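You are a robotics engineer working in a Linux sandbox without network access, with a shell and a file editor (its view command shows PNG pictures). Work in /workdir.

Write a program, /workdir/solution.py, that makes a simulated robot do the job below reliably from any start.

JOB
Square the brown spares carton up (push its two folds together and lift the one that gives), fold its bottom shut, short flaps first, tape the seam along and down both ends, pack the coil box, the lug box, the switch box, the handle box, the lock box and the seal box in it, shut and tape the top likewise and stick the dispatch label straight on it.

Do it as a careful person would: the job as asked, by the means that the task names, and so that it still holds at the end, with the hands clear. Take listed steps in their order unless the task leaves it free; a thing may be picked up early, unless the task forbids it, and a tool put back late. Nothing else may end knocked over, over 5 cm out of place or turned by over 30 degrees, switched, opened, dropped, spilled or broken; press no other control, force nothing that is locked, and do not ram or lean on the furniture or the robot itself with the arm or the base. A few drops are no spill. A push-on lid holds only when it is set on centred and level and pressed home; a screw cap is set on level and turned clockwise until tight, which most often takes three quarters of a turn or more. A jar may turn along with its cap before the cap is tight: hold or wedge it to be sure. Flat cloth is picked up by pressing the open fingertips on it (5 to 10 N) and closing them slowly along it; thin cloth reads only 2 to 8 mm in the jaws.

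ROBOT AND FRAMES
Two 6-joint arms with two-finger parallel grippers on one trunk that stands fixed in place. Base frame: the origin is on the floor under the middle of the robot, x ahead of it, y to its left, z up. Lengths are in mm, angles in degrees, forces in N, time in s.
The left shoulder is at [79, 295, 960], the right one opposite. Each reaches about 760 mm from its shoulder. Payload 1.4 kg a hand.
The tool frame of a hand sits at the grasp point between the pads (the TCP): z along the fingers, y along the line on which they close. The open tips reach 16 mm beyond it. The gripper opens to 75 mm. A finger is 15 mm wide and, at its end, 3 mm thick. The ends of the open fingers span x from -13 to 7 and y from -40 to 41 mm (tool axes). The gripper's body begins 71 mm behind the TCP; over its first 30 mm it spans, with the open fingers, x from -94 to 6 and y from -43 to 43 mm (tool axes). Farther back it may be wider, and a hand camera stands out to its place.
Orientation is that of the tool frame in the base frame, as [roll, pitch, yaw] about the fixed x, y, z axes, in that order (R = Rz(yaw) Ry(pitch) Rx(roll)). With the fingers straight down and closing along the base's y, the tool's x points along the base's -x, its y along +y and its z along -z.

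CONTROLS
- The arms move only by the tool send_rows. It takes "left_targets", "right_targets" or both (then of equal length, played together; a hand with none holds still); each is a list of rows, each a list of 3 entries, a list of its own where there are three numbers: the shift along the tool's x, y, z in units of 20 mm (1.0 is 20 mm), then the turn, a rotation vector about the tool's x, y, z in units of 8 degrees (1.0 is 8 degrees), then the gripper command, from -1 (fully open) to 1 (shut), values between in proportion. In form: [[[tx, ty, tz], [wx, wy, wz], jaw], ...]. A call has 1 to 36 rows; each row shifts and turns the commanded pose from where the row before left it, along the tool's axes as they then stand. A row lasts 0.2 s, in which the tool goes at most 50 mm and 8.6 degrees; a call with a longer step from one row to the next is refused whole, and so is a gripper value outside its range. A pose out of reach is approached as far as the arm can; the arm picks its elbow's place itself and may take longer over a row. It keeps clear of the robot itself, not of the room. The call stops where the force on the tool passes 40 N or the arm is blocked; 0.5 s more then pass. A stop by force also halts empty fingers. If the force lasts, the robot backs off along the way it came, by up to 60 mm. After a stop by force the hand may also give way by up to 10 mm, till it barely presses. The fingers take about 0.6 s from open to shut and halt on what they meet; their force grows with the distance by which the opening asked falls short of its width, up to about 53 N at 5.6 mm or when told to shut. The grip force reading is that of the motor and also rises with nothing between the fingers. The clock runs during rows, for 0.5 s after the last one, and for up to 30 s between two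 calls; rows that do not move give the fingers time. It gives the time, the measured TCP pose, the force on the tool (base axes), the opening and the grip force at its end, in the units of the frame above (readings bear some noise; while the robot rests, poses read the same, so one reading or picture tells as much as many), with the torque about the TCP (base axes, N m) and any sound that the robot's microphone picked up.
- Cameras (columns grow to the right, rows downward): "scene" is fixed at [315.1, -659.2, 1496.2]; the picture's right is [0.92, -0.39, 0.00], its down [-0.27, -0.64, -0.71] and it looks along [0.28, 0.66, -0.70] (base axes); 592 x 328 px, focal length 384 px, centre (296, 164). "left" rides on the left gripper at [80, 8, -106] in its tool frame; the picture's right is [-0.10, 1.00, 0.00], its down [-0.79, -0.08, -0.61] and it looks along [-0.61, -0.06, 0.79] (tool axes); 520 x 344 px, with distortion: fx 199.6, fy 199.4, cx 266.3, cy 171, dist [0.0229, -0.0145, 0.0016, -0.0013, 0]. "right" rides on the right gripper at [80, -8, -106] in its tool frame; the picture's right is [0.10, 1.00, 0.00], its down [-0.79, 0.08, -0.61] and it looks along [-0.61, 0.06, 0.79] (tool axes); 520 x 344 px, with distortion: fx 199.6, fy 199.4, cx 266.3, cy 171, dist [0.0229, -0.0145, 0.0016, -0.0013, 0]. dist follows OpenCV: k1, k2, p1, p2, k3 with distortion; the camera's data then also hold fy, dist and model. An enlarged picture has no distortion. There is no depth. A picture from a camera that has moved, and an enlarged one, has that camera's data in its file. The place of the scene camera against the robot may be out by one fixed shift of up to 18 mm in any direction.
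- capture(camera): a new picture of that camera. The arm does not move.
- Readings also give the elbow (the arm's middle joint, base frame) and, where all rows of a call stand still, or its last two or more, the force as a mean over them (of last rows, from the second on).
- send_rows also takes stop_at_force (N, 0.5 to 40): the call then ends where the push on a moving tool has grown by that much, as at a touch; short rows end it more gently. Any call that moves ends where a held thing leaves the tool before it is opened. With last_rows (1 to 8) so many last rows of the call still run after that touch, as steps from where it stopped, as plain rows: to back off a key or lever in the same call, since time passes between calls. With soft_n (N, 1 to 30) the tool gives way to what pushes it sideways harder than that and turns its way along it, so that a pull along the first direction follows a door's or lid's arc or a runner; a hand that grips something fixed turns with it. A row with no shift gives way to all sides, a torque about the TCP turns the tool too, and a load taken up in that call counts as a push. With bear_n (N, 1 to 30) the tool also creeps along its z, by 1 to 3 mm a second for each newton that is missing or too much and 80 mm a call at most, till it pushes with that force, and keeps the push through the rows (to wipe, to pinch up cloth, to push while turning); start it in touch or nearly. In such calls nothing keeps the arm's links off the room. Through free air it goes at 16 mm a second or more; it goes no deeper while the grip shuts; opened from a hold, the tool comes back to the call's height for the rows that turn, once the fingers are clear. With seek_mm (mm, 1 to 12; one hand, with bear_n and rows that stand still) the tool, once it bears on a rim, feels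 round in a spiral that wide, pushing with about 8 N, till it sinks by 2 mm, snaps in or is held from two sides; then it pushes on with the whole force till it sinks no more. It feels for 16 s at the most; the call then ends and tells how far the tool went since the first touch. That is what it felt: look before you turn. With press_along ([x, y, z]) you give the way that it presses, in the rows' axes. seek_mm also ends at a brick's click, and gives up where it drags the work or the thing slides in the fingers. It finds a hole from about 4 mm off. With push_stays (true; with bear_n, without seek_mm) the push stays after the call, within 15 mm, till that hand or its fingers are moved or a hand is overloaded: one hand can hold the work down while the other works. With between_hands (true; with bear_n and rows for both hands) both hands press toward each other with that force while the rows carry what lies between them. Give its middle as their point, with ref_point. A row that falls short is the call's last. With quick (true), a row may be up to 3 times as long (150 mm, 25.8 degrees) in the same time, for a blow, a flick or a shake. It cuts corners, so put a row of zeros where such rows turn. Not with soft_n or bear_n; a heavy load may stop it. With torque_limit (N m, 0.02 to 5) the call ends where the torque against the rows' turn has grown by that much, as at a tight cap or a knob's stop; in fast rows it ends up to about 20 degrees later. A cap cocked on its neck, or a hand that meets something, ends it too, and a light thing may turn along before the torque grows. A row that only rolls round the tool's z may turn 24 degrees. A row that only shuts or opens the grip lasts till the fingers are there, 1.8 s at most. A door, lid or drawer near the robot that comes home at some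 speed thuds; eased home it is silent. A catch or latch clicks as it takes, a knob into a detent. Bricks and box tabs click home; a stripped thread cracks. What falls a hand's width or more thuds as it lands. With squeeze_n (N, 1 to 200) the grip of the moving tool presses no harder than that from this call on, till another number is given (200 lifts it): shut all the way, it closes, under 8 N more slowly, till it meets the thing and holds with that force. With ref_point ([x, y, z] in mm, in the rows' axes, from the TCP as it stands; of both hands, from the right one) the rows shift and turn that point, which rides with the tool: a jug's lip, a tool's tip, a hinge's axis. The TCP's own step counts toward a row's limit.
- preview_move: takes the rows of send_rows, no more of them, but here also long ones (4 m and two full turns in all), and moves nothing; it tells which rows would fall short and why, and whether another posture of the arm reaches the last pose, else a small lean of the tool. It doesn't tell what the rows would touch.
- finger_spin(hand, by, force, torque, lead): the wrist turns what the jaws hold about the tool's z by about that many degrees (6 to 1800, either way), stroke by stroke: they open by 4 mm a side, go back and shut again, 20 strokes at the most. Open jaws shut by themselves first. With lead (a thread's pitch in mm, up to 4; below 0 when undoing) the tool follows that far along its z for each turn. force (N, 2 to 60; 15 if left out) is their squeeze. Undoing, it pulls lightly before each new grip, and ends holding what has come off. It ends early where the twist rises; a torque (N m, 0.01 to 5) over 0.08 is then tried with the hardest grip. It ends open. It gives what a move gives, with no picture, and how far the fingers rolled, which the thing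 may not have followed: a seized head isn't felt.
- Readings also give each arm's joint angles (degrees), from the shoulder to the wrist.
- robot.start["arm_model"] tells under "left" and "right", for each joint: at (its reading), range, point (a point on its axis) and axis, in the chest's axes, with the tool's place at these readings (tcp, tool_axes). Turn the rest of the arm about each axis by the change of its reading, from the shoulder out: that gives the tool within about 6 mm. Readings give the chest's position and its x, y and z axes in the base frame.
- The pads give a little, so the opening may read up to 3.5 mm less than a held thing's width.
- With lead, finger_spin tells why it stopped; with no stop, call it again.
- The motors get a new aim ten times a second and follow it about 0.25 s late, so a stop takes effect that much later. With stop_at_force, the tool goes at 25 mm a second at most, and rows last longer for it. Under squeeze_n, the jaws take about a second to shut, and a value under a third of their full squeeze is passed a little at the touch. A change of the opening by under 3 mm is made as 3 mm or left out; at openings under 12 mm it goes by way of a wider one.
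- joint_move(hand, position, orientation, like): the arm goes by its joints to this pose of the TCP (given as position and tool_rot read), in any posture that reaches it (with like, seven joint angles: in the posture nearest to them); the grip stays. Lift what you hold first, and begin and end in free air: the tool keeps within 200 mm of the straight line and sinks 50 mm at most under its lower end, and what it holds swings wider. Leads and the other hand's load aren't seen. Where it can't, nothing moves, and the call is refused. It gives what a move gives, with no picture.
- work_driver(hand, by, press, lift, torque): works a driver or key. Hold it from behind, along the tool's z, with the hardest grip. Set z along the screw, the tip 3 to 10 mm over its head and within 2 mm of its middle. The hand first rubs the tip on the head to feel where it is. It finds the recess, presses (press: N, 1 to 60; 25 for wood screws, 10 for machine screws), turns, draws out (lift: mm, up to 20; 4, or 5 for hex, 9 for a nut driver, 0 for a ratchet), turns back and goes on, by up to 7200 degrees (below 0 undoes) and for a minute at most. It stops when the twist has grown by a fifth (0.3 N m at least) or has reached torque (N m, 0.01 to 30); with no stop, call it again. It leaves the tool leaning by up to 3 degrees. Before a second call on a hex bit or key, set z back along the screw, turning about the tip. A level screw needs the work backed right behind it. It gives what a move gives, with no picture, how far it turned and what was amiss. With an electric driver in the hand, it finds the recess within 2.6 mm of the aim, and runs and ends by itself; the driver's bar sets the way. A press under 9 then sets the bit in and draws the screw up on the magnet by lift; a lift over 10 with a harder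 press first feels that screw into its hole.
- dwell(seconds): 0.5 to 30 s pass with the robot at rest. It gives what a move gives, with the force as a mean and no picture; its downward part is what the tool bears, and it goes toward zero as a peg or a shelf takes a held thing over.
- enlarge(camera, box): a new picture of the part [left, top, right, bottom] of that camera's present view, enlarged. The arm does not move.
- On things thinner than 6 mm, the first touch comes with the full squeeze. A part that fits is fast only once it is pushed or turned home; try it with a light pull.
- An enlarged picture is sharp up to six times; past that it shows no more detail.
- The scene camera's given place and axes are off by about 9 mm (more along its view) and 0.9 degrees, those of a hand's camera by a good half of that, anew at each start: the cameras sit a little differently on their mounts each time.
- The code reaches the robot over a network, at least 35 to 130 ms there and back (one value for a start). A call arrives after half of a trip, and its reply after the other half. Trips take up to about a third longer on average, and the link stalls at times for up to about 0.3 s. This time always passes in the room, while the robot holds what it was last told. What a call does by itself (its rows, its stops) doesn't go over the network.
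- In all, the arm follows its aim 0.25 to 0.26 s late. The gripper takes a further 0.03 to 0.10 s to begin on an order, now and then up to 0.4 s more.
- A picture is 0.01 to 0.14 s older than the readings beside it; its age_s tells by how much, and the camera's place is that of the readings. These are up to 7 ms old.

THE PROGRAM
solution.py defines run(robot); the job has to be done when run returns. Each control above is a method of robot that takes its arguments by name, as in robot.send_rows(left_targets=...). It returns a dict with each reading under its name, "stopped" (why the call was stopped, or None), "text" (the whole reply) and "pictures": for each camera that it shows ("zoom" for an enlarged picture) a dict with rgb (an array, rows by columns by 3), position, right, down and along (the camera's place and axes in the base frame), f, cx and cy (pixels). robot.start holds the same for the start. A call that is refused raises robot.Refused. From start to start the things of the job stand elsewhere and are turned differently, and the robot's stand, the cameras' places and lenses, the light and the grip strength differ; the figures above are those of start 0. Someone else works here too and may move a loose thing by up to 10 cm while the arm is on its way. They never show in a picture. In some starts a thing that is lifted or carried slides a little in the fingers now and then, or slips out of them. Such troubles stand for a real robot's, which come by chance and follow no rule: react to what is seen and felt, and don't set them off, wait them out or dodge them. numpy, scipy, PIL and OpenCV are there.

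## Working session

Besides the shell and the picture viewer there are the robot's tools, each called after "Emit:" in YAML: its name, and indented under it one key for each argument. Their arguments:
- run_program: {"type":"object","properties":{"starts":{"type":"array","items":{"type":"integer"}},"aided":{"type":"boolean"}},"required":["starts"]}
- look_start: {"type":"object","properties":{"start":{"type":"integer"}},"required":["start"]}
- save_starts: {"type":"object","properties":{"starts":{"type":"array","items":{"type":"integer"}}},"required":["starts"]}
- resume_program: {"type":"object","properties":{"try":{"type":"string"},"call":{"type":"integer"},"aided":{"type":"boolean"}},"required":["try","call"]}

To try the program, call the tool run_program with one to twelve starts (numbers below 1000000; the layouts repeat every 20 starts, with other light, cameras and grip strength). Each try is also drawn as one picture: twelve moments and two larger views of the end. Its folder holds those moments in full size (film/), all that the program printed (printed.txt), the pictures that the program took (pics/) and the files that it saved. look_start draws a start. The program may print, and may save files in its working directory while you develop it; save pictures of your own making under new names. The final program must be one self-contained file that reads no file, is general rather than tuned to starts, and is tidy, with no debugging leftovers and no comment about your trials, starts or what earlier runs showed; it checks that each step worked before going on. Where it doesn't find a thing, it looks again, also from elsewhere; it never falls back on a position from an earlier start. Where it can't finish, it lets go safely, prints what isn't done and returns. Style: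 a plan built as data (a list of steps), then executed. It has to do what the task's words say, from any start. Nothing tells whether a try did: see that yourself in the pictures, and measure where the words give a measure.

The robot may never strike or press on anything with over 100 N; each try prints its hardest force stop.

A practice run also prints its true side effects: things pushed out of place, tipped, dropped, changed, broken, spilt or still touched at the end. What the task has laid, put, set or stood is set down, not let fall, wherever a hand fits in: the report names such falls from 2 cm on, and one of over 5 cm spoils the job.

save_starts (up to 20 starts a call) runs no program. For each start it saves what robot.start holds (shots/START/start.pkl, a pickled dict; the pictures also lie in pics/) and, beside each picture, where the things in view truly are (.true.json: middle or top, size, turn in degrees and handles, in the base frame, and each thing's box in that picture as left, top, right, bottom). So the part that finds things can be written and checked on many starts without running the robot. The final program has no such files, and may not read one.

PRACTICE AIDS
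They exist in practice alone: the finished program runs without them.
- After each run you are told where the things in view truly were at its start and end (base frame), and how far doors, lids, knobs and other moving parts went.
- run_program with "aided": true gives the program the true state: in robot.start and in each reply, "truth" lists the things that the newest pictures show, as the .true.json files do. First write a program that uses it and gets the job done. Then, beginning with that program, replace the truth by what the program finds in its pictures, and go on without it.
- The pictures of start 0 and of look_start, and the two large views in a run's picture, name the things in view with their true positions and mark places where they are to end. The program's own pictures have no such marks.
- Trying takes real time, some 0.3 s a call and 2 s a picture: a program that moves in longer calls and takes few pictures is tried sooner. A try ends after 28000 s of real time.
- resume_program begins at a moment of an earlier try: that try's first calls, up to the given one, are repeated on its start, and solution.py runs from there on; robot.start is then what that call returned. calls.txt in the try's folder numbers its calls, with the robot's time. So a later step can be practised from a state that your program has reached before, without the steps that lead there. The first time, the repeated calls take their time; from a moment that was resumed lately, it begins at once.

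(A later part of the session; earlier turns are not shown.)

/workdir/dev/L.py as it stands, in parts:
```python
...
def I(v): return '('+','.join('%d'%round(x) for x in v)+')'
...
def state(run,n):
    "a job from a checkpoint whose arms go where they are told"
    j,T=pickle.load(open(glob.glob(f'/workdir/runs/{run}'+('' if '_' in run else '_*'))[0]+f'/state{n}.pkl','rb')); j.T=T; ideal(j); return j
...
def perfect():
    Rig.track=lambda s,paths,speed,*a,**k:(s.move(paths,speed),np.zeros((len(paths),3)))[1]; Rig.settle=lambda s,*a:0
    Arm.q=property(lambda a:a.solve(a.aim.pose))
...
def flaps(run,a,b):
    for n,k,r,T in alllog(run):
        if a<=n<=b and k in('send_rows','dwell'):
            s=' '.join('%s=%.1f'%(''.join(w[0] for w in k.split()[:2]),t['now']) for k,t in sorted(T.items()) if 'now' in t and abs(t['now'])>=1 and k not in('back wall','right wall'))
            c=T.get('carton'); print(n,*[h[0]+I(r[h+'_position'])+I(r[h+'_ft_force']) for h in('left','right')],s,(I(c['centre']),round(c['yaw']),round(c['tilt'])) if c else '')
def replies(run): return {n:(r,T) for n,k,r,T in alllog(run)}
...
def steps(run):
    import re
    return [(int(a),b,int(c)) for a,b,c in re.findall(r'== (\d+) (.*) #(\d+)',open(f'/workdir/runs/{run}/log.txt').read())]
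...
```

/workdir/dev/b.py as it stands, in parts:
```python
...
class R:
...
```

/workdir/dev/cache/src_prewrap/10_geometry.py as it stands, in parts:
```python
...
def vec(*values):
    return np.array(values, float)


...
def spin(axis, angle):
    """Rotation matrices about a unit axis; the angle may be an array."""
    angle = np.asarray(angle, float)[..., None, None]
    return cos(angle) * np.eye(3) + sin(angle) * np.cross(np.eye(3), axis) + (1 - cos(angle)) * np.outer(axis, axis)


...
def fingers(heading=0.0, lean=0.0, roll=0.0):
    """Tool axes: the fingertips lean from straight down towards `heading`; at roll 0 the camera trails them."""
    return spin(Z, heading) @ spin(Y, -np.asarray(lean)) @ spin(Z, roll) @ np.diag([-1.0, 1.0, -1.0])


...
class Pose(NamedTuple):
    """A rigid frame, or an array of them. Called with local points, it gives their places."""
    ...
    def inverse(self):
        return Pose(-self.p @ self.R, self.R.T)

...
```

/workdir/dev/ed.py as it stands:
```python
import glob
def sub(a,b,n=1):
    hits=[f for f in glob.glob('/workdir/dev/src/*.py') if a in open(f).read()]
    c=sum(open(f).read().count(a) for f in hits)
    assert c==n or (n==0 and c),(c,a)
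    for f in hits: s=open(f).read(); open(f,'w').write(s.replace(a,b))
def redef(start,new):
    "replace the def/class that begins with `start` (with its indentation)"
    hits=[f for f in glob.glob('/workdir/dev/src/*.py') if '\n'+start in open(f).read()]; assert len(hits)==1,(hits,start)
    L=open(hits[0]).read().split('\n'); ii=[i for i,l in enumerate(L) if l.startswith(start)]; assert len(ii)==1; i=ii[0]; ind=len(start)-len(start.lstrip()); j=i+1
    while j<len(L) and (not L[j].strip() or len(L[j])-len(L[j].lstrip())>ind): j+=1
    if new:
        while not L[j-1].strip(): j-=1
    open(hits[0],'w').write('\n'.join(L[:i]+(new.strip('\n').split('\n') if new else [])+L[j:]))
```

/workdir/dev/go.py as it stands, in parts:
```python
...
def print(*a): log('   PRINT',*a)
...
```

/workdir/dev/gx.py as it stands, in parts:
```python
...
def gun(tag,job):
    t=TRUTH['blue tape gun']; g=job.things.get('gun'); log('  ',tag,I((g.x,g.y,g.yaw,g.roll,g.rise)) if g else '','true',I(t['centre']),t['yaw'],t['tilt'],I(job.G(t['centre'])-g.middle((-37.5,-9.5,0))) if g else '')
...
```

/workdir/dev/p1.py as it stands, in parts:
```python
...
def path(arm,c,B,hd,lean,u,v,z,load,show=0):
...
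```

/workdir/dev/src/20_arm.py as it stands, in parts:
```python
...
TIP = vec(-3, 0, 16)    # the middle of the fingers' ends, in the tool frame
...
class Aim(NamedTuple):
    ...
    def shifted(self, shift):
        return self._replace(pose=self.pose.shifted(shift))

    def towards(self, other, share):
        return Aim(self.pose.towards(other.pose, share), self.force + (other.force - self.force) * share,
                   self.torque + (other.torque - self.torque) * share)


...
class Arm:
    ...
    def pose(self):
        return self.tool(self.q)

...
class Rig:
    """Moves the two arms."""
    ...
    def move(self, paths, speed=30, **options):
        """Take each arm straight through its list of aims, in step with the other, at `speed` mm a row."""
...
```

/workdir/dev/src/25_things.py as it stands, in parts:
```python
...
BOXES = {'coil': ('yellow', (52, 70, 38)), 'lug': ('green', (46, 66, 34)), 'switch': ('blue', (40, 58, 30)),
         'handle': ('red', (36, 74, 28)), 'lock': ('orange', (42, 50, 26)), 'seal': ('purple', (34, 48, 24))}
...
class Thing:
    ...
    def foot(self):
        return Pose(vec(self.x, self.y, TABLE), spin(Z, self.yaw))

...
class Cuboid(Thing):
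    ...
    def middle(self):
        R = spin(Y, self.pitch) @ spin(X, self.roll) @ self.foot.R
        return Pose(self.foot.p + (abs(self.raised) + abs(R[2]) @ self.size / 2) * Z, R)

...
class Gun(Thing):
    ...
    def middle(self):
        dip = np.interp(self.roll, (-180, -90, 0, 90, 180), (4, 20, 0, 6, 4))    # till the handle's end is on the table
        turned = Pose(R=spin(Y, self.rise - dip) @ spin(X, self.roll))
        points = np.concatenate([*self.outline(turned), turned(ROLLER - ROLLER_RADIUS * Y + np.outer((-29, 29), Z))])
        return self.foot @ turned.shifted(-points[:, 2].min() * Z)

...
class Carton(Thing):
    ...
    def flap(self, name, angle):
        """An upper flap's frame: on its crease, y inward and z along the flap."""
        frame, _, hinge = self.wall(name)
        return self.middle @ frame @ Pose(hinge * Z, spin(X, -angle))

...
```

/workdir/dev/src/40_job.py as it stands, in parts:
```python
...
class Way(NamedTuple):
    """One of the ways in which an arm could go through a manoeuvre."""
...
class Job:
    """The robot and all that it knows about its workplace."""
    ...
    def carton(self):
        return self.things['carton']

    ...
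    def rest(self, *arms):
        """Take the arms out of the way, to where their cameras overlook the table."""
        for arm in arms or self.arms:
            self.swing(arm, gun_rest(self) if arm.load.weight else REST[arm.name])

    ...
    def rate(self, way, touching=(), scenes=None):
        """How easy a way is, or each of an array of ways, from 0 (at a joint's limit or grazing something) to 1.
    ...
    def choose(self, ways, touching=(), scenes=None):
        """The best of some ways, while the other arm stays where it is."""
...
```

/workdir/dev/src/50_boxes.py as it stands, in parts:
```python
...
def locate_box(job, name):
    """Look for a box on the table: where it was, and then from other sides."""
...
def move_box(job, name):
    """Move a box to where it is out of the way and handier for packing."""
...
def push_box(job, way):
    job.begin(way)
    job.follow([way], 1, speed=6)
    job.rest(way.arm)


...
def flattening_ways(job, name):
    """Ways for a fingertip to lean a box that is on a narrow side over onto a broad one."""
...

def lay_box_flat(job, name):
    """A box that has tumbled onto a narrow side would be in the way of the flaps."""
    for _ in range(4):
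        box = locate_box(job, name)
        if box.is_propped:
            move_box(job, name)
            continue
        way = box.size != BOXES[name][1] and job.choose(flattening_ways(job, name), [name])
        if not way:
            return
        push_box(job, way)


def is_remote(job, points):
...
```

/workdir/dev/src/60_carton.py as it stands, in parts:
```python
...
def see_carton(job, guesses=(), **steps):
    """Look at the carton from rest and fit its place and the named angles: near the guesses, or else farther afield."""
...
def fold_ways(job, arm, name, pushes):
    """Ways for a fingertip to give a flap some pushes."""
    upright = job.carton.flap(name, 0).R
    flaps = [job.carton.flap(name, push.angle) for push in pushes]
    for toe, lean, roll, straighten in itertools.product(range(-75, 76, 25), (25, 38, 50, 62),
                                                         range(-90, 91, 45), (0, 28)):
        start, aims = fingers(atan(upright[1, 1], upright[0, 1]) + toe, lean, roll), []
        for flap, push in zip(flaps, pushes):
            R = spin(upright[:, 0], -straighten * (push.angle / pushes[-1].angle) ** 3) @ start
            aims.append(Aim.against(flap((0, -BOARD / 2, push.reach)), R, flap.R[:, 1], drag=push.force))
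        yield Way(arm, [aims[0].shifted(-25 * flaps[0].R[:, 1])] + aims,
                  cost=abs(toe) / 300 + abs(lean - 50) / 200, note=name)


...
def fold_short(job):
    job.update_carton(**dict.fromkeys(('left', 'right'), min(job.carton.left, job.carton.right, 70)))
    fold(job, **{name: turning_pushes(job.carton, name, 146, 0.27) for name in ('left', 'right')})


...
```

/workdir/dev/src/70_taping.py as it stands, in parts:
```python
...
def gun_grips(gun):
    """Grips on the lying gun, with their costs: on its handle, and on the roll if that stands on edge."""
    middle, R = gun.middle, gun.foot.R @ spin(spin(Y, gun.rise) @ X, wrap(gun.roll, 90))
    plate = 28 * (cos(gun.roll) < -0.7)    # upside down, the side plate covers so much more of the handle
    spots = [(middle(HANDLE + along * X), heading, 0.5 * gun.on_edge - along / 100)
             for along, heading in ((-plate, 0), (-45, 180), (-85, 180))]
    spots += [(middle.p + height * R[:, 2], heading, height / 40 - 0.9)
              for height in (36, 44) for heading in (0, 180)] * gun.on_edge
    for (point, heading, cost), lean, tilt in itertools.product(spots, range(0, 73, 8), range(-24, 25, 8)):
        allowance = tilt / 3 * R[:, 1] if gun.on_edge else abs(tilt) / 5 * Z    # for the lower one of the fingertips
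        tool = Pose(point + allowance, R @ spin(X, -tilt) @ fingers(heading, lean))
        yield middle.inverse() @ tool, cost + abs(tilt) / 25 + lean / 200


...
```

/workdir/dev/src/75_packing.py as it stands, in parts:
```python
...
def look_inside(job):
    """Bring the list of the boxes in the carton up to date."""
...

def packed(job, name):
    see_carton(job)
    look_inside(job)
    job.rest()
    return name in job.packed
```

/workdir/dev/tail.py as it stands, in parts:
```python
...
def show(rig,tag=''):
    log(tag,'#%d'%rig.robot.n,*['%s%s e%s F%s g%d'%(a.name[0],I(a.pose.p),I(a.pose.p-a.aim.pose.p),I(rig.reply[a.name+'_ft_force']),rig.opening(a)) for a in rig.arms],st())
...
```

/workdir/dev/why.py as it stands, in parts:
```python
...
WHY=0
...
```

View /workdir/pics/m.png

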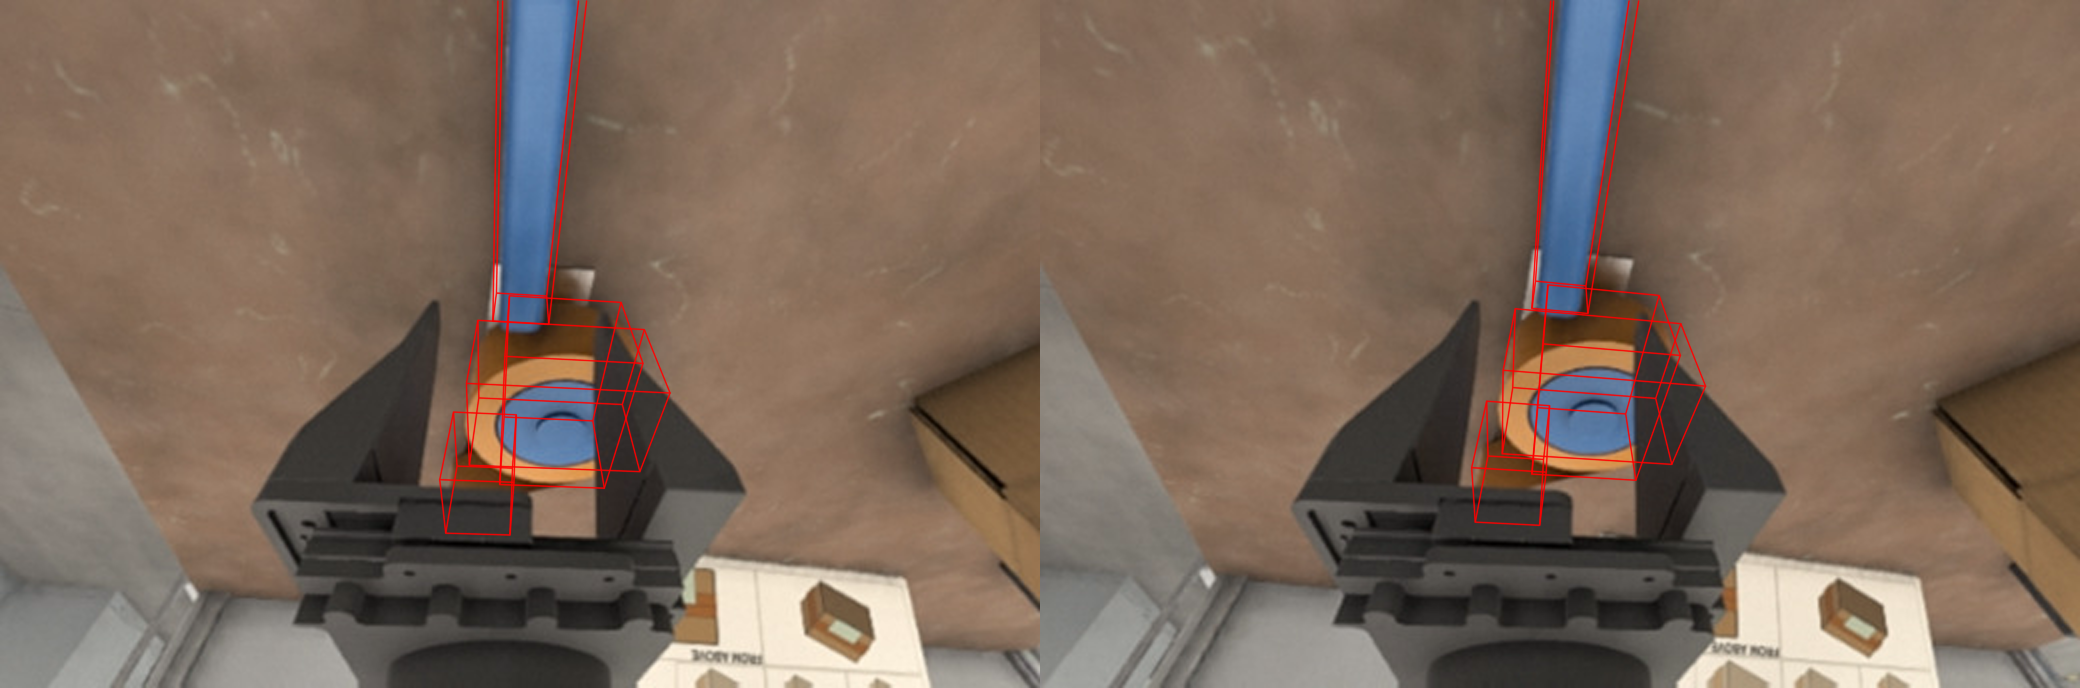

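```bash
cd /workdir/dev; cat > y_.py <<'E'
from ed import *
sub('''        tool = Pose(point + allowance, R @ spin(X, -tilt) @ fingers(heading, lean))
        yield middle.inverse() @ tool, cost + abs(tilt) / 25 + lean / 200
''','''        setback = 0 if gun.on_edge or plate or heading else max(16 - lean, 0)      # for the fingers' backs and the roll
        tool = Pose(point + allowance - setback * R[:, 0], R @ spin(X, -tilt) @ fingers(heading, lean))
        yield middle.inverse() @ tool, cost + abs(tilt) / 25 + lean / 200 + setback / 100
''')
redef("def lay_box_flat(",'''def lay_box_flat(job, name):
    """A box that has tumbled onto a narrow side would be in the way of the flaps."""
    for _ in range(4):
        box = locate_box(job, name)
        on_edge = box.size != BOXES[name][1]
        way = on_edge and not box.is_propped and job.choose(flattening_ways(job, name), [name])
        if way:
            push_box(job, way)
        elif box.is_propped or on_edge and job.attempt < 2:
            move_box(job, name)
        else:
            return
''')
redef("def packed(",'''def packed(job, name):
    """Whether a box shows in the carton; one that was not set down there is looked for on the table first."""
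    see_carton(job)
    if name not in job.packed:
        with suppress(Trouble):
            locate_box(job, name)
            return False
        job.rest()
    look_inside(job)
    job.rest()
    return name in job.packed
''')
E
python3 y_.py; python3 lint.py; cp go.py e17.py; cat >> e17.py <<'E'
_tr=Rig.track
def _fine(s,paths,speed,*a,**k):
    s.move({arm:[p[0]] for arm,p in paths.items()},speed); show(s,'fine')
    for f in (.15,.3,.45,.6,.8,1):
        s.move({arm:[p[0].towards(p[1],f)] for arm,p in paths.items()},speed); show(s,'fine')
    s.move({arm:[p[0].shifted(15*arm.side*Y)] for arm,p in paths.items()},speed); show(s,'fine')
    raise KeyboardInterrupt
def experiment(job):
    Rig.track=_fine
    try: fold_short(job)
    except KeyboardInterrupt: pass
E
python3 b.py e17 101_start94:320; awk '/== 19 /{p=1} /== 20/{p=0} p' /workdir/runs/101_start115/log.txt | grep -v "PRINT\|reset\|seen" | cut -c1-150
```

```text
unused def run
[]
smoke ok send_rows
== 19 pack the coil box  #548
   !! DROPPED left (453,154,883) over (466,186,779) 50
   EXC act Trouble('dropped') #569 ['pack', 'move_box', 'set_box_down', 'put_box', 'put_box', 'begin', 'swing', 'swing', 'bad']
   boxes off [('seal', '(-10,-13,0)')]
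   NOT OK
== 19 pack the coil box  #582
   carton err (0,-3) in: co(11,-36,12)87 T90/(9,-37)
CHECKPOINT 659  MB 261 t 1121.1
```

Emit:
resume_program:
  try: "101_start94"
  call: 320
  aided: true

```text
start 94: the program ran to its end; ended at 553 s after 11 calls; force stops 0; side effects: none; picture: runs/102_start94/film.png
truly, at the start (base frame, mm): coil box middle [500.0, 120.0, 759.0], turned 128.0 degrees; brown spares carton inside top [382.0, -296.0, 818.0], turned -61.0 degrees; lug box middle [437.0, -27.0, 757.0], turned 172.0 degrees; switch box middle [543.0, -96.0, 755.0], turned -101.0 degrees; handle box middle [387.0, 205.0, 754.0], turned -132.0 degrees; lock box middle [412.0, 78.0, 753.0], turned -88.0 degrees; seal box middle [340.0, 52.0, 752.0], turned -103.0 degrees; dispatch label middle [651.0, -3.0, 815.0], turned -99.0 degrees; brown spares carton left bottom flap middle [330.0, -284.0, 748.0], turned to 0.0 degrees (shut 90.0, open 0.0); brown spares carton front bottom flap middle [343.0, -317.0, 742.0], turned to 0.0 degrees (shut 90.0, open 0.0); brown spares carton left wall middle [404.0, -243.0, 748.0], turned to 2.0 degrees (shut 90.0, open 0.0); brown spares carton back bottom flap middle [416.0, -448.0, 751.0], turned to 0.0 degrees (shut 90.0, open 0.0); brown spares carton left top flap middle [479.0, -203.0, 748.0], turned to 0.0 degrees (shut 90.0, open 0.0); brown spares carton front top flap middle [499.0, -231.0, 742.0], turned to 0.0 degrees (shut 90.0, open 0.0); brown spares carton back wall middle [493.0, -406.0, 751.0], turned to 178.0 degrees (shut 90.0, open 0.0); brown spares carton back top flap middle [571.0, -363.0, 751.0], turned to 0.0 degrees (shut 90.0, open 0.0)
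truly, at the end (base frame, mm): brown spares carton middle [361.0, -147.0, 866.0], turned -51.0 degrees; coil box middle [528.0, 147.0, 759.0], turned 178.0 degrees; lug box middle [431.0, 296.0, 757.0], turned 179.0 degrees; switch box middle [355.0, 299.0, 755.0], turned -20.0 degrees; handle box middle [387.0, 205.0, 754.0], turned -132.0 degrees; lock box middle [355.0, 125.0, 753.0], turned 178.0 degrees; seal box middle [481.0, 220.0, 764.0], turned -169.0 degrees; dispatch label middle [651.0, -3.0, 815.0], turned -99.0 degrees; brown spares carton left bottom flap middle [367.0, -45.0, 951.0], turned to 1.4 degrees (shut 90.0, open 0.0); brown spares carton right bottom flap middle [506.0, -218.0, 951.0], turned to 1.3 degrees (shut 90.0, open 0.0); brown spares carton left wall middle [367.0, -44.0, 866.0], turned to 61.9 degrees (shut 90.0, open 0.0); brown spares carton back bottom flap middle [512.0, -116.0, 955.0], turned to -1.4 degrees (shut 90.0, open 0.0); brown spares carton front bottom flap middle [361.0, -147.0, 955.0], turned to -1.0 degrees (shut 90.0, open 0.0); brown spares carton right wall middle [506.0, -219.0, 866.0], turned to 61.9 degrees (shut 90.0, open 0.0); brown spares carton back wall middle [512.0, -116.0, 866.0], turned to 118.1 degrees (shut 90.0, open 0.0); brown spares carton left top flap middle [367.0, -44.0, 782.0], turned to 0.3 degrees (shut 90.0, open 0.0)
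truly, parts that move: brown spares carton left bottom flap turns from 90 (shut) to 0 (open) degrees: 0 at the start, 0 to 5.7 on the way, 1.4 at the end; brown spares carton front bottom flap turns from 90 (shut) to 0 (open) degrees: 0 at the start, -1.4 to 0.1 on the way, -1 at the end; brown spares carton left wall turns from 90 (shut) to 0 (open) degrees: 2 at the start, 2 to 135 on the way, 61.9 at the end; brown spares carton back bottom flap turns from 90 (shut) to 0 (open) degrees: 0 at the start, -1.5 to 0.5 on the way, -1.4 at the end; brown spares carton left top flap turns from 90 (shut) to 0 (open) degrees: 0 at the start, 0 to 0.3 on the way, 0.3 at the end; brown spares carton front top flap turns from 90 (shut) to 0 (open) degrees: 0 at the start, 0 to 1.4 on the way, 0.9 at the end; brown spares carton back wall turns from 90 (shut) to 0 (open) degrees: 178 at the start, 45 to 178 on the way, 118.1 at the end; brown spares carton back top flap turns from 90 (shut) to 0 (open) degrees: 0 at the start, 0 to 0.3 on the way, 0.3 at the end
```

```bash
cat /workdir/runs/102_start94/log.txt | cut -c1-200
```

```text
fine #324 l(417,-9,975) e(-2,1,-3) F(-2,1,0) g0 r(423,-275,979) e(0,-4,-1) F(0,-1,1) g0 ft=1 lw=86
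fine #325 l(419,-14,975) e(-1,0,-1) F(-1,1,-1) g0 r(423,-270,980) e(-1,-3,0) F(1,-1,0) g0 ft=1 lw=86
fine #326 l(420,-18,974) e(0,1,-1) F(0,1,0) g0 r(425,-263,981) e(-1,-2,1) F(2,-2,1) g0 ft=1 lb=2 lw=82
fine #327 l(421,-22,973) e(0,1,-1) F(0,2,0) g0 r(427,-256,981) e(0,0,1) F(0,-1,0) g0 ft=1 lb=5 lw=71
fine #328 l(423,-30,973) e(2,-2,0) F(0,2,0) g0 r(427,-249,981) e(-2,3,0) F(-2,-2,0) g0 ft=1 lb=5 lw=61
fine #329 l(422,-40,974) e(1,-6,2) F(1,1,0) g0 r(427,-239,981) e(-4,5,0) F(1,-2,1) g0 bb=-1 fb=-1 ft=1 lb=5 lw=50
fine #330 l(424,-50,974) e(2,-10,3) F(1,1,1) g0 r(427,-231,983) e(-5,7,1) F(1,-2,1) g0 bb=-1 fb=-1 lb=4 lw=42
fine #331 l(420,4,974) e(1,-2,-4) F(-1,1,-1) g0 r(422,-286,981) e(-1,1,1) F(0,0,0) g0 bb=-1 fb=-1 lb=1 lw=61
```

```bash
cd /workdir/dev; python3 -c "
exec(open('L.py').read())
R=replies('102_start94')
for n in range(323,332):
    r,T=R[n]; tips=[Pose(vec(*r[h+'_position']),Rotation.from_euler('xyz',r[h+'_tool_rot'],degrees=True).as_matrix())(TIP) for h in('left','right')]
    print(n,r['t'],*map(I,tips),[(k[0],I(T[k]['centre'][:2]),T[k].get('now'),round(T[k]['yaw'])) for k in sorted(T) if 'bottom' in k],T.get('left wall',{}).get('now'))
print(Rotation.from_euler('xyz',r['left_tool_rot'],degrees=True).as_matrix().T.round(2).tolist(),Rotation.from_euler('xyz',r['right_tool_rot'],degrees=True).as_matrix().T.round(2).tolist())
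a=[s for s in steps('098_start94') if s[0]==7][0][2]; R=replies('098_start94')
for n in range(a+3,a+6):
    r,T=R[n]; tips=[Pose(vec(*r[h+'_position']),Rotation.from_euler('xyz',r[h+'_tool_rot'],degrees=True).as_matrix())(TIP) for h in('left','right')]
    print(n,r['t'],*map(I,tips),[(k[0],I(T[k]['centre'][:2]),T[k].get('now'),round(T[k]['yaw'])) for k in sorted(T) if 'bottom' in k],T.get('left wall',{}).get('now'))
print(Rotation.from_euler('xyz',r['left_tool_rot'],degrees=True).as_matrix().T.round(2).tolist(),Rotation.from_euler('xyz',r['right_tool_rot'],degrees=True).as_matrix().T.round(2).tolist())
"
```

```text
Traceback (most recent call last):
  File "<string>", line 6, in <module>
    print(n,r['t'],*map(I,tips),[(k[0],I(T[k]['centre'][:2]),T[k].get('now'),round(T[k]['yaw'])) for k in sorted(T) if 'bottom' in k],T.get('left wall',{}).get('now'))
                                                                                   ~~~~^^^^^^^
KeyError: 'yaw'
```

```bash
cd /workdir/dev; cat > x_.py <<'E'
exec(open('L.py').read())
def f(run,a,b):
  R=replies(run)
  for n in range(a,b):
    r,T=R[n]; P=[Pose(vec(*r[h+'_position']),Rotation.from_euler('xyz',r[h+'_tool_rot'],degrees=True).as_matrix()) for h in('left','right')]
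    print(n,*[I(p(TIP)) for p in P],*[k[0]+I(T[k]['centre'][:2])+str(T[k].get('now')) for k in sorted(T) if 'bottom' in k],T.get('left wall',{}).get('now'))
  print(*[I(100*c) for p in P for c in p.R.T])
f('102_start94',324,332); f('098_start94',230,233); f('101_start112',159,162)
E
python3 x_.py
```

```text
324 (419,-34,982) (431,-261,972) b(500,-149)0.3 f(347,-145)0.1 l(420,-35)0.0 86.5
325 (421,-40,982) (431,-255,974) b(500,-147)0.3 f(347,-144)0.1 l(420,-34)0.0 86.5
326 (422,-43,981) (433,-249,974) b(508,-147)0.3 f(355,-143)0.1 l(419,-36)2.8 82.1
327 (423,-48,980) (435,-242,974) b(523,-146)0.3 f(370,-141)0.1 l(417,-39)5.3 71.7
328 (424,-56,981) (435,-235,974) b(529,-152)-0.6 f(376,-138)-0.4 l(410,-45)5.7 61.5
329 (423,-66,982) (435,-225,974) b(527,-159)-1.5 f(375,-134)-1.4 l(397,-52)5.3 50.1
330 (424,-76,983) (434,-217,976) b(517,-162)-1.5 f(367,-131)-1.4 l(379,-57)4.2 42.1
331 (422,-21,980) (430,-271,975) b(512,-116)-1.4 f(361,-147)-1.0 l(367,-45)1.4 61.9
(7,60,-80) (99,3,11) (9,-80,-59) (-84,-18,-51) (-49,63,60) (22,76,-62)
230 (379,-44,983) (443,-266,969) b(490,-148)0.4 f(337,-147)0.1 l(398,-37)0.0 r(430,-258)-0.0 80.9
231 (400,-77,992) (429,-234,968) b(487,-147)-1.6 f(332,-154)-1.2 l(389,-56)23.0 r(430,-244)25.2 80.9
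232 (402,-101,974) (429,-212,950) b(492,-146)-8.1 f(329,-154)-6.7 l(390,-69)47.5 r(430,-230)51.4 80.9
(-6,60,-80) (96,24,12) (26,-76,-59) (-16,-77,-62) (-99,13,9) (2,62,-78)
159 (454,-24,965) (469,-257,966) b(540,-142)0.5 f(386,-141)0.1 l(457,-30)0.2 r(469,-253)-0.1 86.4
160 (473,-58,975) (476,-222,970) b(541,-142)0.5 f(388,-144)0.1 l(459,-46)22.7 r(471,-237)28.1 87.3
161 (473,-87,953) (474,-198,948) b(540,-142)0.5 f(386,-144)0.1 l(457,-62)54.2 r(469,-222)58.3 87.3
(-83,5,-56) (39,77,-50) (41,-63,-66) (-79,-26,-56) (-56,68,48) (25,69,-68)
```

```bash
cd /workdir/dev; cat > y_.py <<'E'
from ed import *
sub('''    """Ways for a fingertip to give a flap some pushes."""
''','''    """Ways for a fingertip to give a flap some pushes; a limp carton would shear away under the back of a finger."""
''')
sub('''        yield Way(arm, [aims[0].shifted(-25 * flaps[0].R[:, 1])] + aims,
                  cost=abs(toe) / 300 + abs(lean - 50) / 200, note=name)
''','''        cost = abs(toe) / 300 + abs(lean - 50) / 200 + 1.5 * limp * abs(start[:, 1] @ upright[:, 1])
        yield Way(arm, [aims[0].shifted(-25 * flaps[0].R[:, 1])] + aims, cost=cost, note=name)
''')
sub('''    upright = job.carton.flap(name, 0).R
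''','''    upright, limp = job.carton.flap(name, 0).R, max(job.carton.lower, job.carton.left, job.carton.right) < 45
''')
E
python3 y_.py; cat > x_.py <<'E'
exec(open('L.py').read())
perfect(); WHY=0
_cp=Job.choose_pair
def cp(j,ways,t,s):
    r=_cp(j,ways,t,s); print(run[-3:],*['%.2f/%.2f'%(abs(w.aims[0].pose.R[:,1]@j.carton.foot.R[:,0]),j.rate(w,t,s)) for w in r],end=' | '); raise KeyError
Job.choose_pair=cp
for run in sorted(os.path.basename(p) for p in glob.glob('/workdir/runs/10[01]_*')+glob.glob('/workdir/runs/098_*')):
    j=state(run,[s for s in steps(run) if s[0]==7][0][2])
    try: fold_short(j)
    except KeyError: pass
E
python3 x_.py; python3 b.py e17 101_start94:320
```

```text
100 0.04/0.24 0.04/0.04 | 110 0.03/0.86 0.39/0.76 | t92 0.03/0.24 0.39/0.81 | t93 0.04/0.86 0.04/0.29 | t94 0.05/0.86 0.37/0.04 | t95 0.04/0.86 0.39/0.76 | t96 0.03/0.86 0.03/0.24 | t97 0.03/0.86 0.39/0.76 | t98 0.03/0.24 0.40/0.98 | t99 0.03/0.86 0.40/0.76 | 101 0.03/0.86 0.03/0.28 | 102 0.03/0.24 0.40/0.43 | 103 0.03/0.86 0.40/0.76 | 104 0.03/0.86 0.39/0.76 | 105 0.05/0.86 0.05/0.20 | 106 0.04/0.83 0.39/0.76 | 107 0.05/0.86 0.38/0.76 | 108 0.04/0.86 0.04/0.23 | 109 0.03/0.86 0.03/0.31 | 111 0.03/0.86 0.03/0.02 | 102 0.03/0.86 0.39/0.76 | 104 0.03/0.86 0.03/0.15 | 106 0.04/0.24 0.39/0.94 | 107 0.04/0.86 0.04/0.13 | 110 0.03/0.86 0.39/0.76 | 112 0.04/0.24 0.39/0.77 | 113 0.04/0.86 0.39/0.76 | 115 0.03/0.86 0.03/0.05 | t94 0.05/0.86 0.37/0.76 | smoke ok send_rows
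```

Emit:
resume_program:
  try: "101_start94"
  call: 320
  aided: true

```text
start 94: the program ran to its end; ended at 555 s after 13 calls; force stops 0; side effects: none; picture: runs/103_start94/film.png
truly, at the start (base frame, mm): coil box middle [500.0, 120.0, 759.0], turned 128.0 degrees; brown spares carton inside top [382.0, -296.0, 818.0], turned -61.0 degrees; lug box middle [437.0, -27.0, 757.0], turned 172.0 degrees; switch box middle [543.0, -96.0, 755.0], turned -101.0 degrees; handle box middle [387.0, 205.0, 754.0], turned -132.0 degrees; lock box middle [412.0, 78.0, 753.0], turned -88.0 degrees; seal box middle [340.0, 52.0, 752.0], turned -103.0 degrees; dispatch label middle [651.0, -3.0, 815.0], turned -99.0 degrees; brown spares carton left bottom flap middle [330.0, -284.0, 748.0], turned to 0.0 degrees (shut 90.0, open 0.0); brown spares carton front bottom flap middle [343.0, -317.0, 742.0], turned to 0.0 degrees (shut 90.0, open 0.0); brown spares carton left wall middle [404.0, -243.0, 748.0], turned to 2.0 degrees (shut 90.0, open 0.0); brown spares carton back bottom flap middle [416.0, -448.0, 751.0], turned to 0.0 degrees (shut 90.0, open 0.0); brown spares carton left top flap middle [479.0, -203.0, 748.0], turned to 0.0 degrees (shut 90.0, open 0.0); brown spares carton front top flap middle [499.0, -231.0, 742.0], turned to 0.0 degrees (shut 90.0, open 0.0); brown spares carton back wall middle [493.0, -406.0, 751.0], turned to 178.0 degrees (shut 90.0, open 0.0); brown spares carton back top flap middle [571.0, -363.0, 751.0], turned to 0.0 degrees (shut 90.0, open 0.0)
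truly, at the end (base frame, mm): brown spares carton middle [346.0, -145.0, 866.0], turned -88.0 degrees; coil box middle [528.0, 147.0, 759.0], turned 178.0 degrees; brown spares carton inside top [423.0, -142.0, 911.0], turned -88.0 degrees; lug box middle [431.0, 296.0, 757.0], turned 179.0 degrees; switch box middle [355.0, 299.0, 755.0], turned -20.0 degrees; handle box middle [387.0, 205.0, 754.0], turned -132.0 degrees; lock box middle [355.0, 125.0, 753.0], turned 178.0 degrees; seal box middle [481.0, 220.0, 764.0], turned -169.0 degrees; dispatch label middle [651.0, -3.0, 815.0], turned -99.0 degrees; brown spares carton left bottom flap middle [420.0, -40.0, 951.0], turned to 7.9 degrees (shut 90.0, open 0.0); brown spares carton right bottom flap middle [427.0, -253.0, 951.0], turned to 9.1 degrees (shut 90.0, open 0.0); brown spares carton left wall middle [420.0, -35.0, 866.0], turned to 86.4 degrees (shut 90.0, open 0.0); brown spares carton right wall middle [427.0, -259.0, 866.0], turned to 86.4 degrees (shut 90.0, open 0.0); brown spares carton front bottom flap middle [347.0, -145.0, 955.0], turned to 0.1 degrees (shut 90.0, open 0.0); brown spares carton back bottom flap middle [500.0, -149.0, 955.0], turned to 0.3 degrees (shut 90.0, open 0.0); brown spares carton left top flap middle [420.0, -35.0, 782.0], turned to 0.3 degrees (shut 90.0, open 0.0)
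truly, parts that move: brown spares carton left bottom flap turns from 90 (shut) to 0 (open) degrees: 0 at the start, 0 to 22.1 on the way, 7.9 at the end; brown spares carton front bottom flap turns from 90 (shut) to 0 (open) degrees: 0 at the start, 0 to 0.1 on the way, 0.1 at the end; brown spares carton left wall turns from 90 (shut) to 0 (open) degrees: 2 at the start, 2 to 86.5 on the way, 86.4 at the end; brown spares carton back bottom flap turns from 90 (shut) to 0 (open) degrees: 0 at the start, 0 to 0.3 on the way, 0.3 at the end; brown spares carton left top flap turns from 90 (shut) to 0 (open) degrees: 0 at the start, 0 to 0.3 on the way, 0.3 at the end; brown spares carton front top flap turns from 90 (shut) to 0 (open) degrees: 0 at the start, 0 to 1.4 on the way, 1.4 at the end; brown spares carton back wall turns from 90 (shut) to 0 (open) degrees: 178 at the start, 93.5 to 178 on the way, 93.6 at the end; brown spares carton back top flap turns from 90 (shut) to 0 (open) degrees: 0 at the start, 0 to 0 on the way, 0 at the end
```

```bash
cat /workdir/runs/103_start94/log.txt | cut -c1-200
```

```text
fine #326 l(417,-10,974) e(-2,0,-3) F(-1,1,0) g0 r(431,-276,985) e(1,-2,-1) F(2,0,1) g0 lw=86 c(347,-145,866) -88 90
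fine #327 l(417,-15,975) e(-3,-1,-2) F(-1,1,0) g0 r(431,-271,985) e(1,-2,0) F(0,0,1) g0 lw=86 rb=1 c(347,-145,866) -88 90
fine #328 l(419,-19,972) e(0,0,-4) F(0,1,1) g0 r(431,-266,985) e(2,-1,1) F(0,-2,-1) g0 lb=2 lw=86 rb=6 c(347,-145,866) -88 90
fine #329 l(420,-22,971) e(0,2,-4) F(-3,4,0) g0 r(431,-261,984) e(2,-1,1) F(1,-2,0) g0 lb=5 lw=86 rb=9 c(347,-145,866) -88 90
fine #330 l(421,-26,970) e(0,2,-3) F(-1,4,0) g0 r(428,-257,982) e(0,-2,0) F(0,-2,0) g0 lb=9 lw=86 rb=13 c(346,-145,866) -88 90
fine #331 l(424,-31,971) e(3,3,-1) F(0,5,1) g0 r(426,-253,982) e(-2,-4,2) F(0,-5,1) g0 lb=14 lw=86 rb=16 c(346,-145,866) -88 90
fine #332 l(426,-40,973) e(4,0,2) F(-1,4,1) g0 r(426,-245,980) e(-1,-2,1) F(1,-5,2) g0 lb=22 lw=86 rb=24 c(346,-145,866) -88 90
fine #333 l(418,1,973) e(0,-4,-5) F(2,0,0) g0 r(431,-290,987) e(0,-1,1) F(0,0,-1) g0 lb=7 lw=86 rb=9 c(346,-145,866) -88 90
```

```bash
cd /workdir/dev; python3 lint.py; ls; wc -l src/*; grep -n "limp" src/*.py
```

```text
unused def run
[]
L.py
b.py
ba0.py
ba1.py
body.py
cache
dry.py
dry2.py
e1.py
e10.py
e11.py
e12.py
e13.py
e14.py
e15.py
e16.py
e17.py
e2.py
e3.py
e4.py
e5.py
e6.py
e7.py
e8.py
e9.py
ed.py
expo.py
f1.py
feas.py
fmap.py
g1.py
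g2.py
g3.py
gdry.py
gfar.py
go.py
gset.py
gx.py
kin.py
lat.py
lay.py
lg
lib0.py
lint.py
mk.sh
mont.py
mv.py
o1
o2
ortho0.py
p1.py
p2.py
s1.py
sm
src
t1.py
t2.py
t3.py
t4.py
t_.py
tail.py
why.py
x_.py
y1.py
y2.py
y3.py
y_.py
z_.py
   147 src/10_geometry.py
   352 src/20_arm.py
   233 src/25_things.py
   146 src/30_camera.py
   210 src/35_finding.py
   146 src/37_calibration.py
   250 src/40_job.py
   290 src/50_boxes.py
   363 src/60_carton.py
   351 src/70_taping.py
    91 src/75_packing.py
   147 src/80_label.py
   124 src/90_plan.py
  2850 total
src/60_carton.py:296:    """Ways for a fingertip to give a flap some pushes; a limp carton would shear away under the back of a finger."""
src/60_carton.py:297:    upright, limp = job.carton.flap(name, 0).R, max(job.carton.lower, job.carton.left, job.carton.right) < 45
src/60_carton.py:305:        cost = abs(toe) / 300 + abs(lean - 50) / 200 + 1.5 * limp * abs(start[:, 1] @ upright[:, 1])
```

```bash
cd /workdir/dev; sed -n 255,363p src/60_carton.py; cat src/90_plan.py
```

```text
def top_in_front(job):
    return see_carried(job).lower == 90


def top_up(job):
    return top_in_front(job) and not job.carton.lying


def at_station(job, station):
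    place = job.stations[station]
    return job.carton.moved_to(place.x, place.y, place.yaw)


def lift_over(job, station):
    goal = at_station(job, station)
    carry(job, goal, goal.middle)


def arrived(job, station):
    see_carried(job, [at_station(job, other) for other in STATIONS])
    return is_at_station(job, station, 20, 7)


class Push(NamedTuple):
    """A fingertip's push on a flap: the flap's angle, the distance from its crease, and the force."""
    angle: float
    reach: float
    force: np.ndarray


def turning_pushes(carton, name, angle, torque):
    """Pushes that fold a flap over. They lag behind its turn, so as not to drive the fingertip down to the crease."""
    angles = np.linspace(getattr(carton, name), angle, 6)
    reaches, lags = np.interp(angles, (30, 90), (63, 55)), np.interp(angles, (30, 90), (20, 0))
    forces = 1000 * torque / reaches * (angles > angles[0]) * (0.6 if angles[0] > 30 else 1)
    return [Push(each, reach, force * carton.flap(name, each - lag).R[:, 1])
            for each, reach, lag, force in zip(angles, reaches, lags, forces)]


def fold_ways(job, arm, name, pushes):
    """Ways for a fingertip to give a flap some pushes; a limp carton would shear away under the back of a finger."""
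    upright, limp = job.carton.flap(name, 0).R, max(job.carton.lower, job.carton.left, job.carton.right) < 45
    flaps = [job.carton.flap(name, push.angle) for push in pushes]
    for toe, lean, roll, straighten in itertools.product(range(-75, 76, 25), (25, 38, 50, 62),
                                                         range(-90, 91, 45), (0, 28)):
        start, aims = fingers(atan(upright[1, 1], upright[0, 1]) + toe, lean, roll), []
        for flap, push in zip(flaps, pushes):
            R = spin(upright[:, 0], -straighten * (push.angle / pushes[-1].angle) ** 3) @ start
            aims.append(Aim.against(flap((0, -BOARD / 2, push.reach)), R, flap.R[:, 1], drag=push.force))
        cost = abs(toe) / 300 + abs(lean - 50) / 200 + 1.5 * limp * abs(start[:, 1] @ upright[:, 1])
        yield Way(arm, [aims[0].shifted(-25 * flaps[0].R[:, 1])] + aims, cost=cost, note=name)


def fold(job, **pushes):
    """Give two opposite flaps their pushes, and hold the last ones till the creases have set."""
    carton, rig = job.carton, job.rig
    scenes = [replace(carton, **{name: push.angle for name, push in zip(pushes, stage)}).blocks()
              for stage in zip(*pushes.values())]
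    ways = [way for name in pushes
            for way in fold_ways(job, job.left if name in ('left', 'back') else job.right, name, pushes[name])]
    pair = needed(job.choose_pair(ways, ['carton'], scenes[:1] + scenes), 'reach the flaps')
    job.begin(*pair)
    rig.track({way.arm: way.aims[1:] + way.aims[-1:] for way in pair}, 7)
    rig.wait(CREASE_TIME)
    paths = {}
    for arm, aims, _, _, name in pair:
        angle = pushes[name][-1].angle
        wanted, felt = (atan(*carton.flap(name, 0).local(pose(TIP))[1:]) for pose in (aims[-1].pose, arm.pose))
        job.update_carton(**{name: SPRING_BACK * (angle + felt - wanted)})
        back = [aim.relaxed() for aim, push in zip(aims[1:], pushes[name]) if angle / 2 < push.angle < angle][::-1]
        paths[arm] = back + [back[-1].shifted(-45 * back[-1].pose.R[:, 2])]
    rig.move(paths, 9)


def fold_short(job):
    job.update_carton(**dict.fromkeys(('left', 'right'), min(job.carton.left, job.carton.right, 70)))
    fold(job, **{name: turning_pushes(job.carton, name, 146, 0.27) for name in ('left', 'right')})


def short_folded(job):
    """Whether the short flaps lie low enough not to catch the long ones, which is felt better than seen."""
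    led_through = min(job.carton.left, job.carton.right) > 83 - 2 * job.attempt
    log('   felt',job.carton.left,job.carton.right)
    carton = see_carton(job, [replace(job.carton, left=10), replace(job.carton, right=10)], left=20, right=20)
    return led_through and min(carton.left, carton.right) > 45


def fold_long(job):
    """Fold one flap while a fingertip low on the other backs the carton up; then hold it down and fold the other."""
    if job.attempt and max(job.carton.front, job.carton.back) < 25:
        job.update_carton(left=50, right=50)
        fold_short(job)
        see_carton(job)
    job.update_carton(left=88, right=88, front=min(job.carton.front, 55), back=min(job.carton.back, 55))
    first, second = ('back', 'front') if job.carton.back > job.carton.front + 15 else ('front', 'back')
    leading, following = (turning_pushes(job.carton, name, 90, 0.42) for name in (first, second))
    waiting = [Push(following[0].angle, np.interp(push.angle, (50, 90), (42, 63)), -0.8 * push.force * (1, 1, 0))
               for push in leading]
    holding = [leading[-1]._replace(force=-13 * Z - 0.7 * push.force * (1, 1, 0)) for push in following]
    fold(job, **{first: leading + holding, second: waiting + following})


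def long_folded(job):
    guesses = [replace(job.carton, front=front, back=back) for front, back in ((5, 54), (54, 5), (5, 5))]
    carton = see_carton(job, guesses, front=16, back=16)
    return min(carton.front, carton.back) > 42


# ---------------------------------------------------------------------------------------------------- the plan

class Step(NamedTuple):
    name: str
    act: Callable
    done: Callable    # looks or feels whether the step has worked
    args: tuple = ()
    at: str = None    # the station where the carton has to be
    tries: int = 4


PLAN = [
    Step('find everything', survey, all_found),
    Step('make room', make_room, room_made),
    Step('slide the flat carton into reach', slide_flat, flat_in_place, tries=6),
    Step('make room there', make_room, room_made),
    Step('push the folds together', open_up, opened),
    Step('square the carton up', overbend, square),
    Step('turn its bottom up', tip_over, bottom_up, at='turning'),
    Step('fold the short bottom flaps', fold_short, short_folded, at='turning'),
    Step('turn the carton for taping its bottom', lift_over, arrived, ('taping',)),
    Step('fold the long bottom flaps', fold_long, long_folded, at='taping'),
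    Step('fetch the tape gun', fetch_gun, has_gun, tries=6),
    *(Step(f'tape the {name} of the bottom', tape, taped, (name,), 'taping', 6) for name in STRETCHES),
    Step('lay the tape gun down', lay_gun_down, gun_down, tries=7),
    Step('turn the carton back', lift_over, arrived, ('turning',)),
    Step('lay it down', tip_over, top_in_front, at='turning'),
    Step('stand it on its bottom', tip_over, top_up, at='turning', tries=7),
    *(Step(f'pack the {name} box', pack, packed, (name,), 'turning', 6)
      for name in ('coil', 'lug', 'switch', 'handle')),
    Step('bring the carton between the hands', lift_over, arrived, ('packing',)),
    *(Step(f'pack the {name} box', pack, packed, (name,), 'packing', 6) for name in ('lock', 'seal')),
    Step('fold the short top flaps', fold_short, short_folded, at='packing'),
    Step('turn the carton for taping its top', lift_over, arrived, ('taping',)),
    Step('fold the long top flaps', fold_long, long_folded, at='taping'),
    Step('fetch the tape gun again', fetch_gun, has_gun, tries=6),
    *(Step(f'tape the {name} of the top', tape, taped, (name,), 'taping', 6) for name in STRETCHES),
    Step('lay the tape gun down again', lay_gun_down, gun_down, tries=7),
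    Step('put it back in its place', return_gun, gun_returned, tries=7),
    Step('take the label', take_label, has_label, at='taping'),
    Step('lay it on the carton', lay_label, labelled),
    Step('rub it down', rub_label, rubbed),
]


def back_off(job):
    """After a fault, let go of what is not being carried and draw the hands back."""
    for arm in job.arms:
        opening = job.rig.opening(arm)
        if opening < 12 and not job.held_label:
            arm.load = Load()
        if not arm.load.balls and opening > arm.gap + 2:
            job.rig.grip(arm, min(opening + 20, OPEN))
    if has_gun(job):
        job.rest(job.right)
    paths = {}
    for arm in job.arms:
        here = Aim(arm.tool(np.clip(arm.q, JOINT_LOW, JOINT_HIGH)))
        away = here.shifted(35 * Z - 35 * here.pose.R[:, 2])
        if here.pose.p[2] < TABLE + 280 and job.rate(Way(arm, [away], arm.gap), job.things, []) > 0:
            paths[arm] = [here, away]
    if paths:
        job.rig.move(paths, 10)


def empty_hands(job):
    """Set down whatever the hands still carry."""
    if has_gun(job):
        lay_gun_down(job)
    job.rest()
    if job.held_label:
        job.held_label, job.left.load = None, Load()
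        job.rig.grip(job.left, OPEN)


def recover(job):
    back_off(job)
    for arm in job.arms:
        if arm.load.box:
            set_box_down(job, arm)


def guarded(job, action, *args):
    """Gives what an action gives; where it fails, tells why and gets the hands clear."""
    for call in [lambda: action(job, *args)] + [lambda: recover(job)] * 3:
        try:
            return call()
        except Exception as trouble:
            print(f'Trouble: {trouble}')
    return None


def carry_out(job, step):
    """Act, after bringing the carton back if it has strayed from the step's station."""
    if step.at and not is_at_station(job, step.at, *((38, 14) if job.attempt < 2 else (12, 4))):
        empty_hands(job)
        lift_over(job, step.at)
        see_carton(job)
    step.act(job, *step.args)


def perform(job, step):
    """Repeat a step until its check passes or its tries are used up; a few more are granted where things slip."""
    job.attempt, spare = 0, 6
    while job.attempt < step.tries:
        losses = job.rig.losses
        guarded(job, carry_out, step)
        if guarded(job, step.done, *step.args):
            return True
        if job.rig.losses > losses and spare:
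            spare -= 1
        else:
            job.attempt += 1
    return False


def run(robot):
    job = Job(robot)
    for number, step in enumerate(PLAN):
        if not perform(job, step):
            guarded(job, empty_hands)
            print('Not done: ' + '; '.join(left.name for left in PLAN[number:]))
            return
    print('Done: the carton is packed, taped and labelled.')
```

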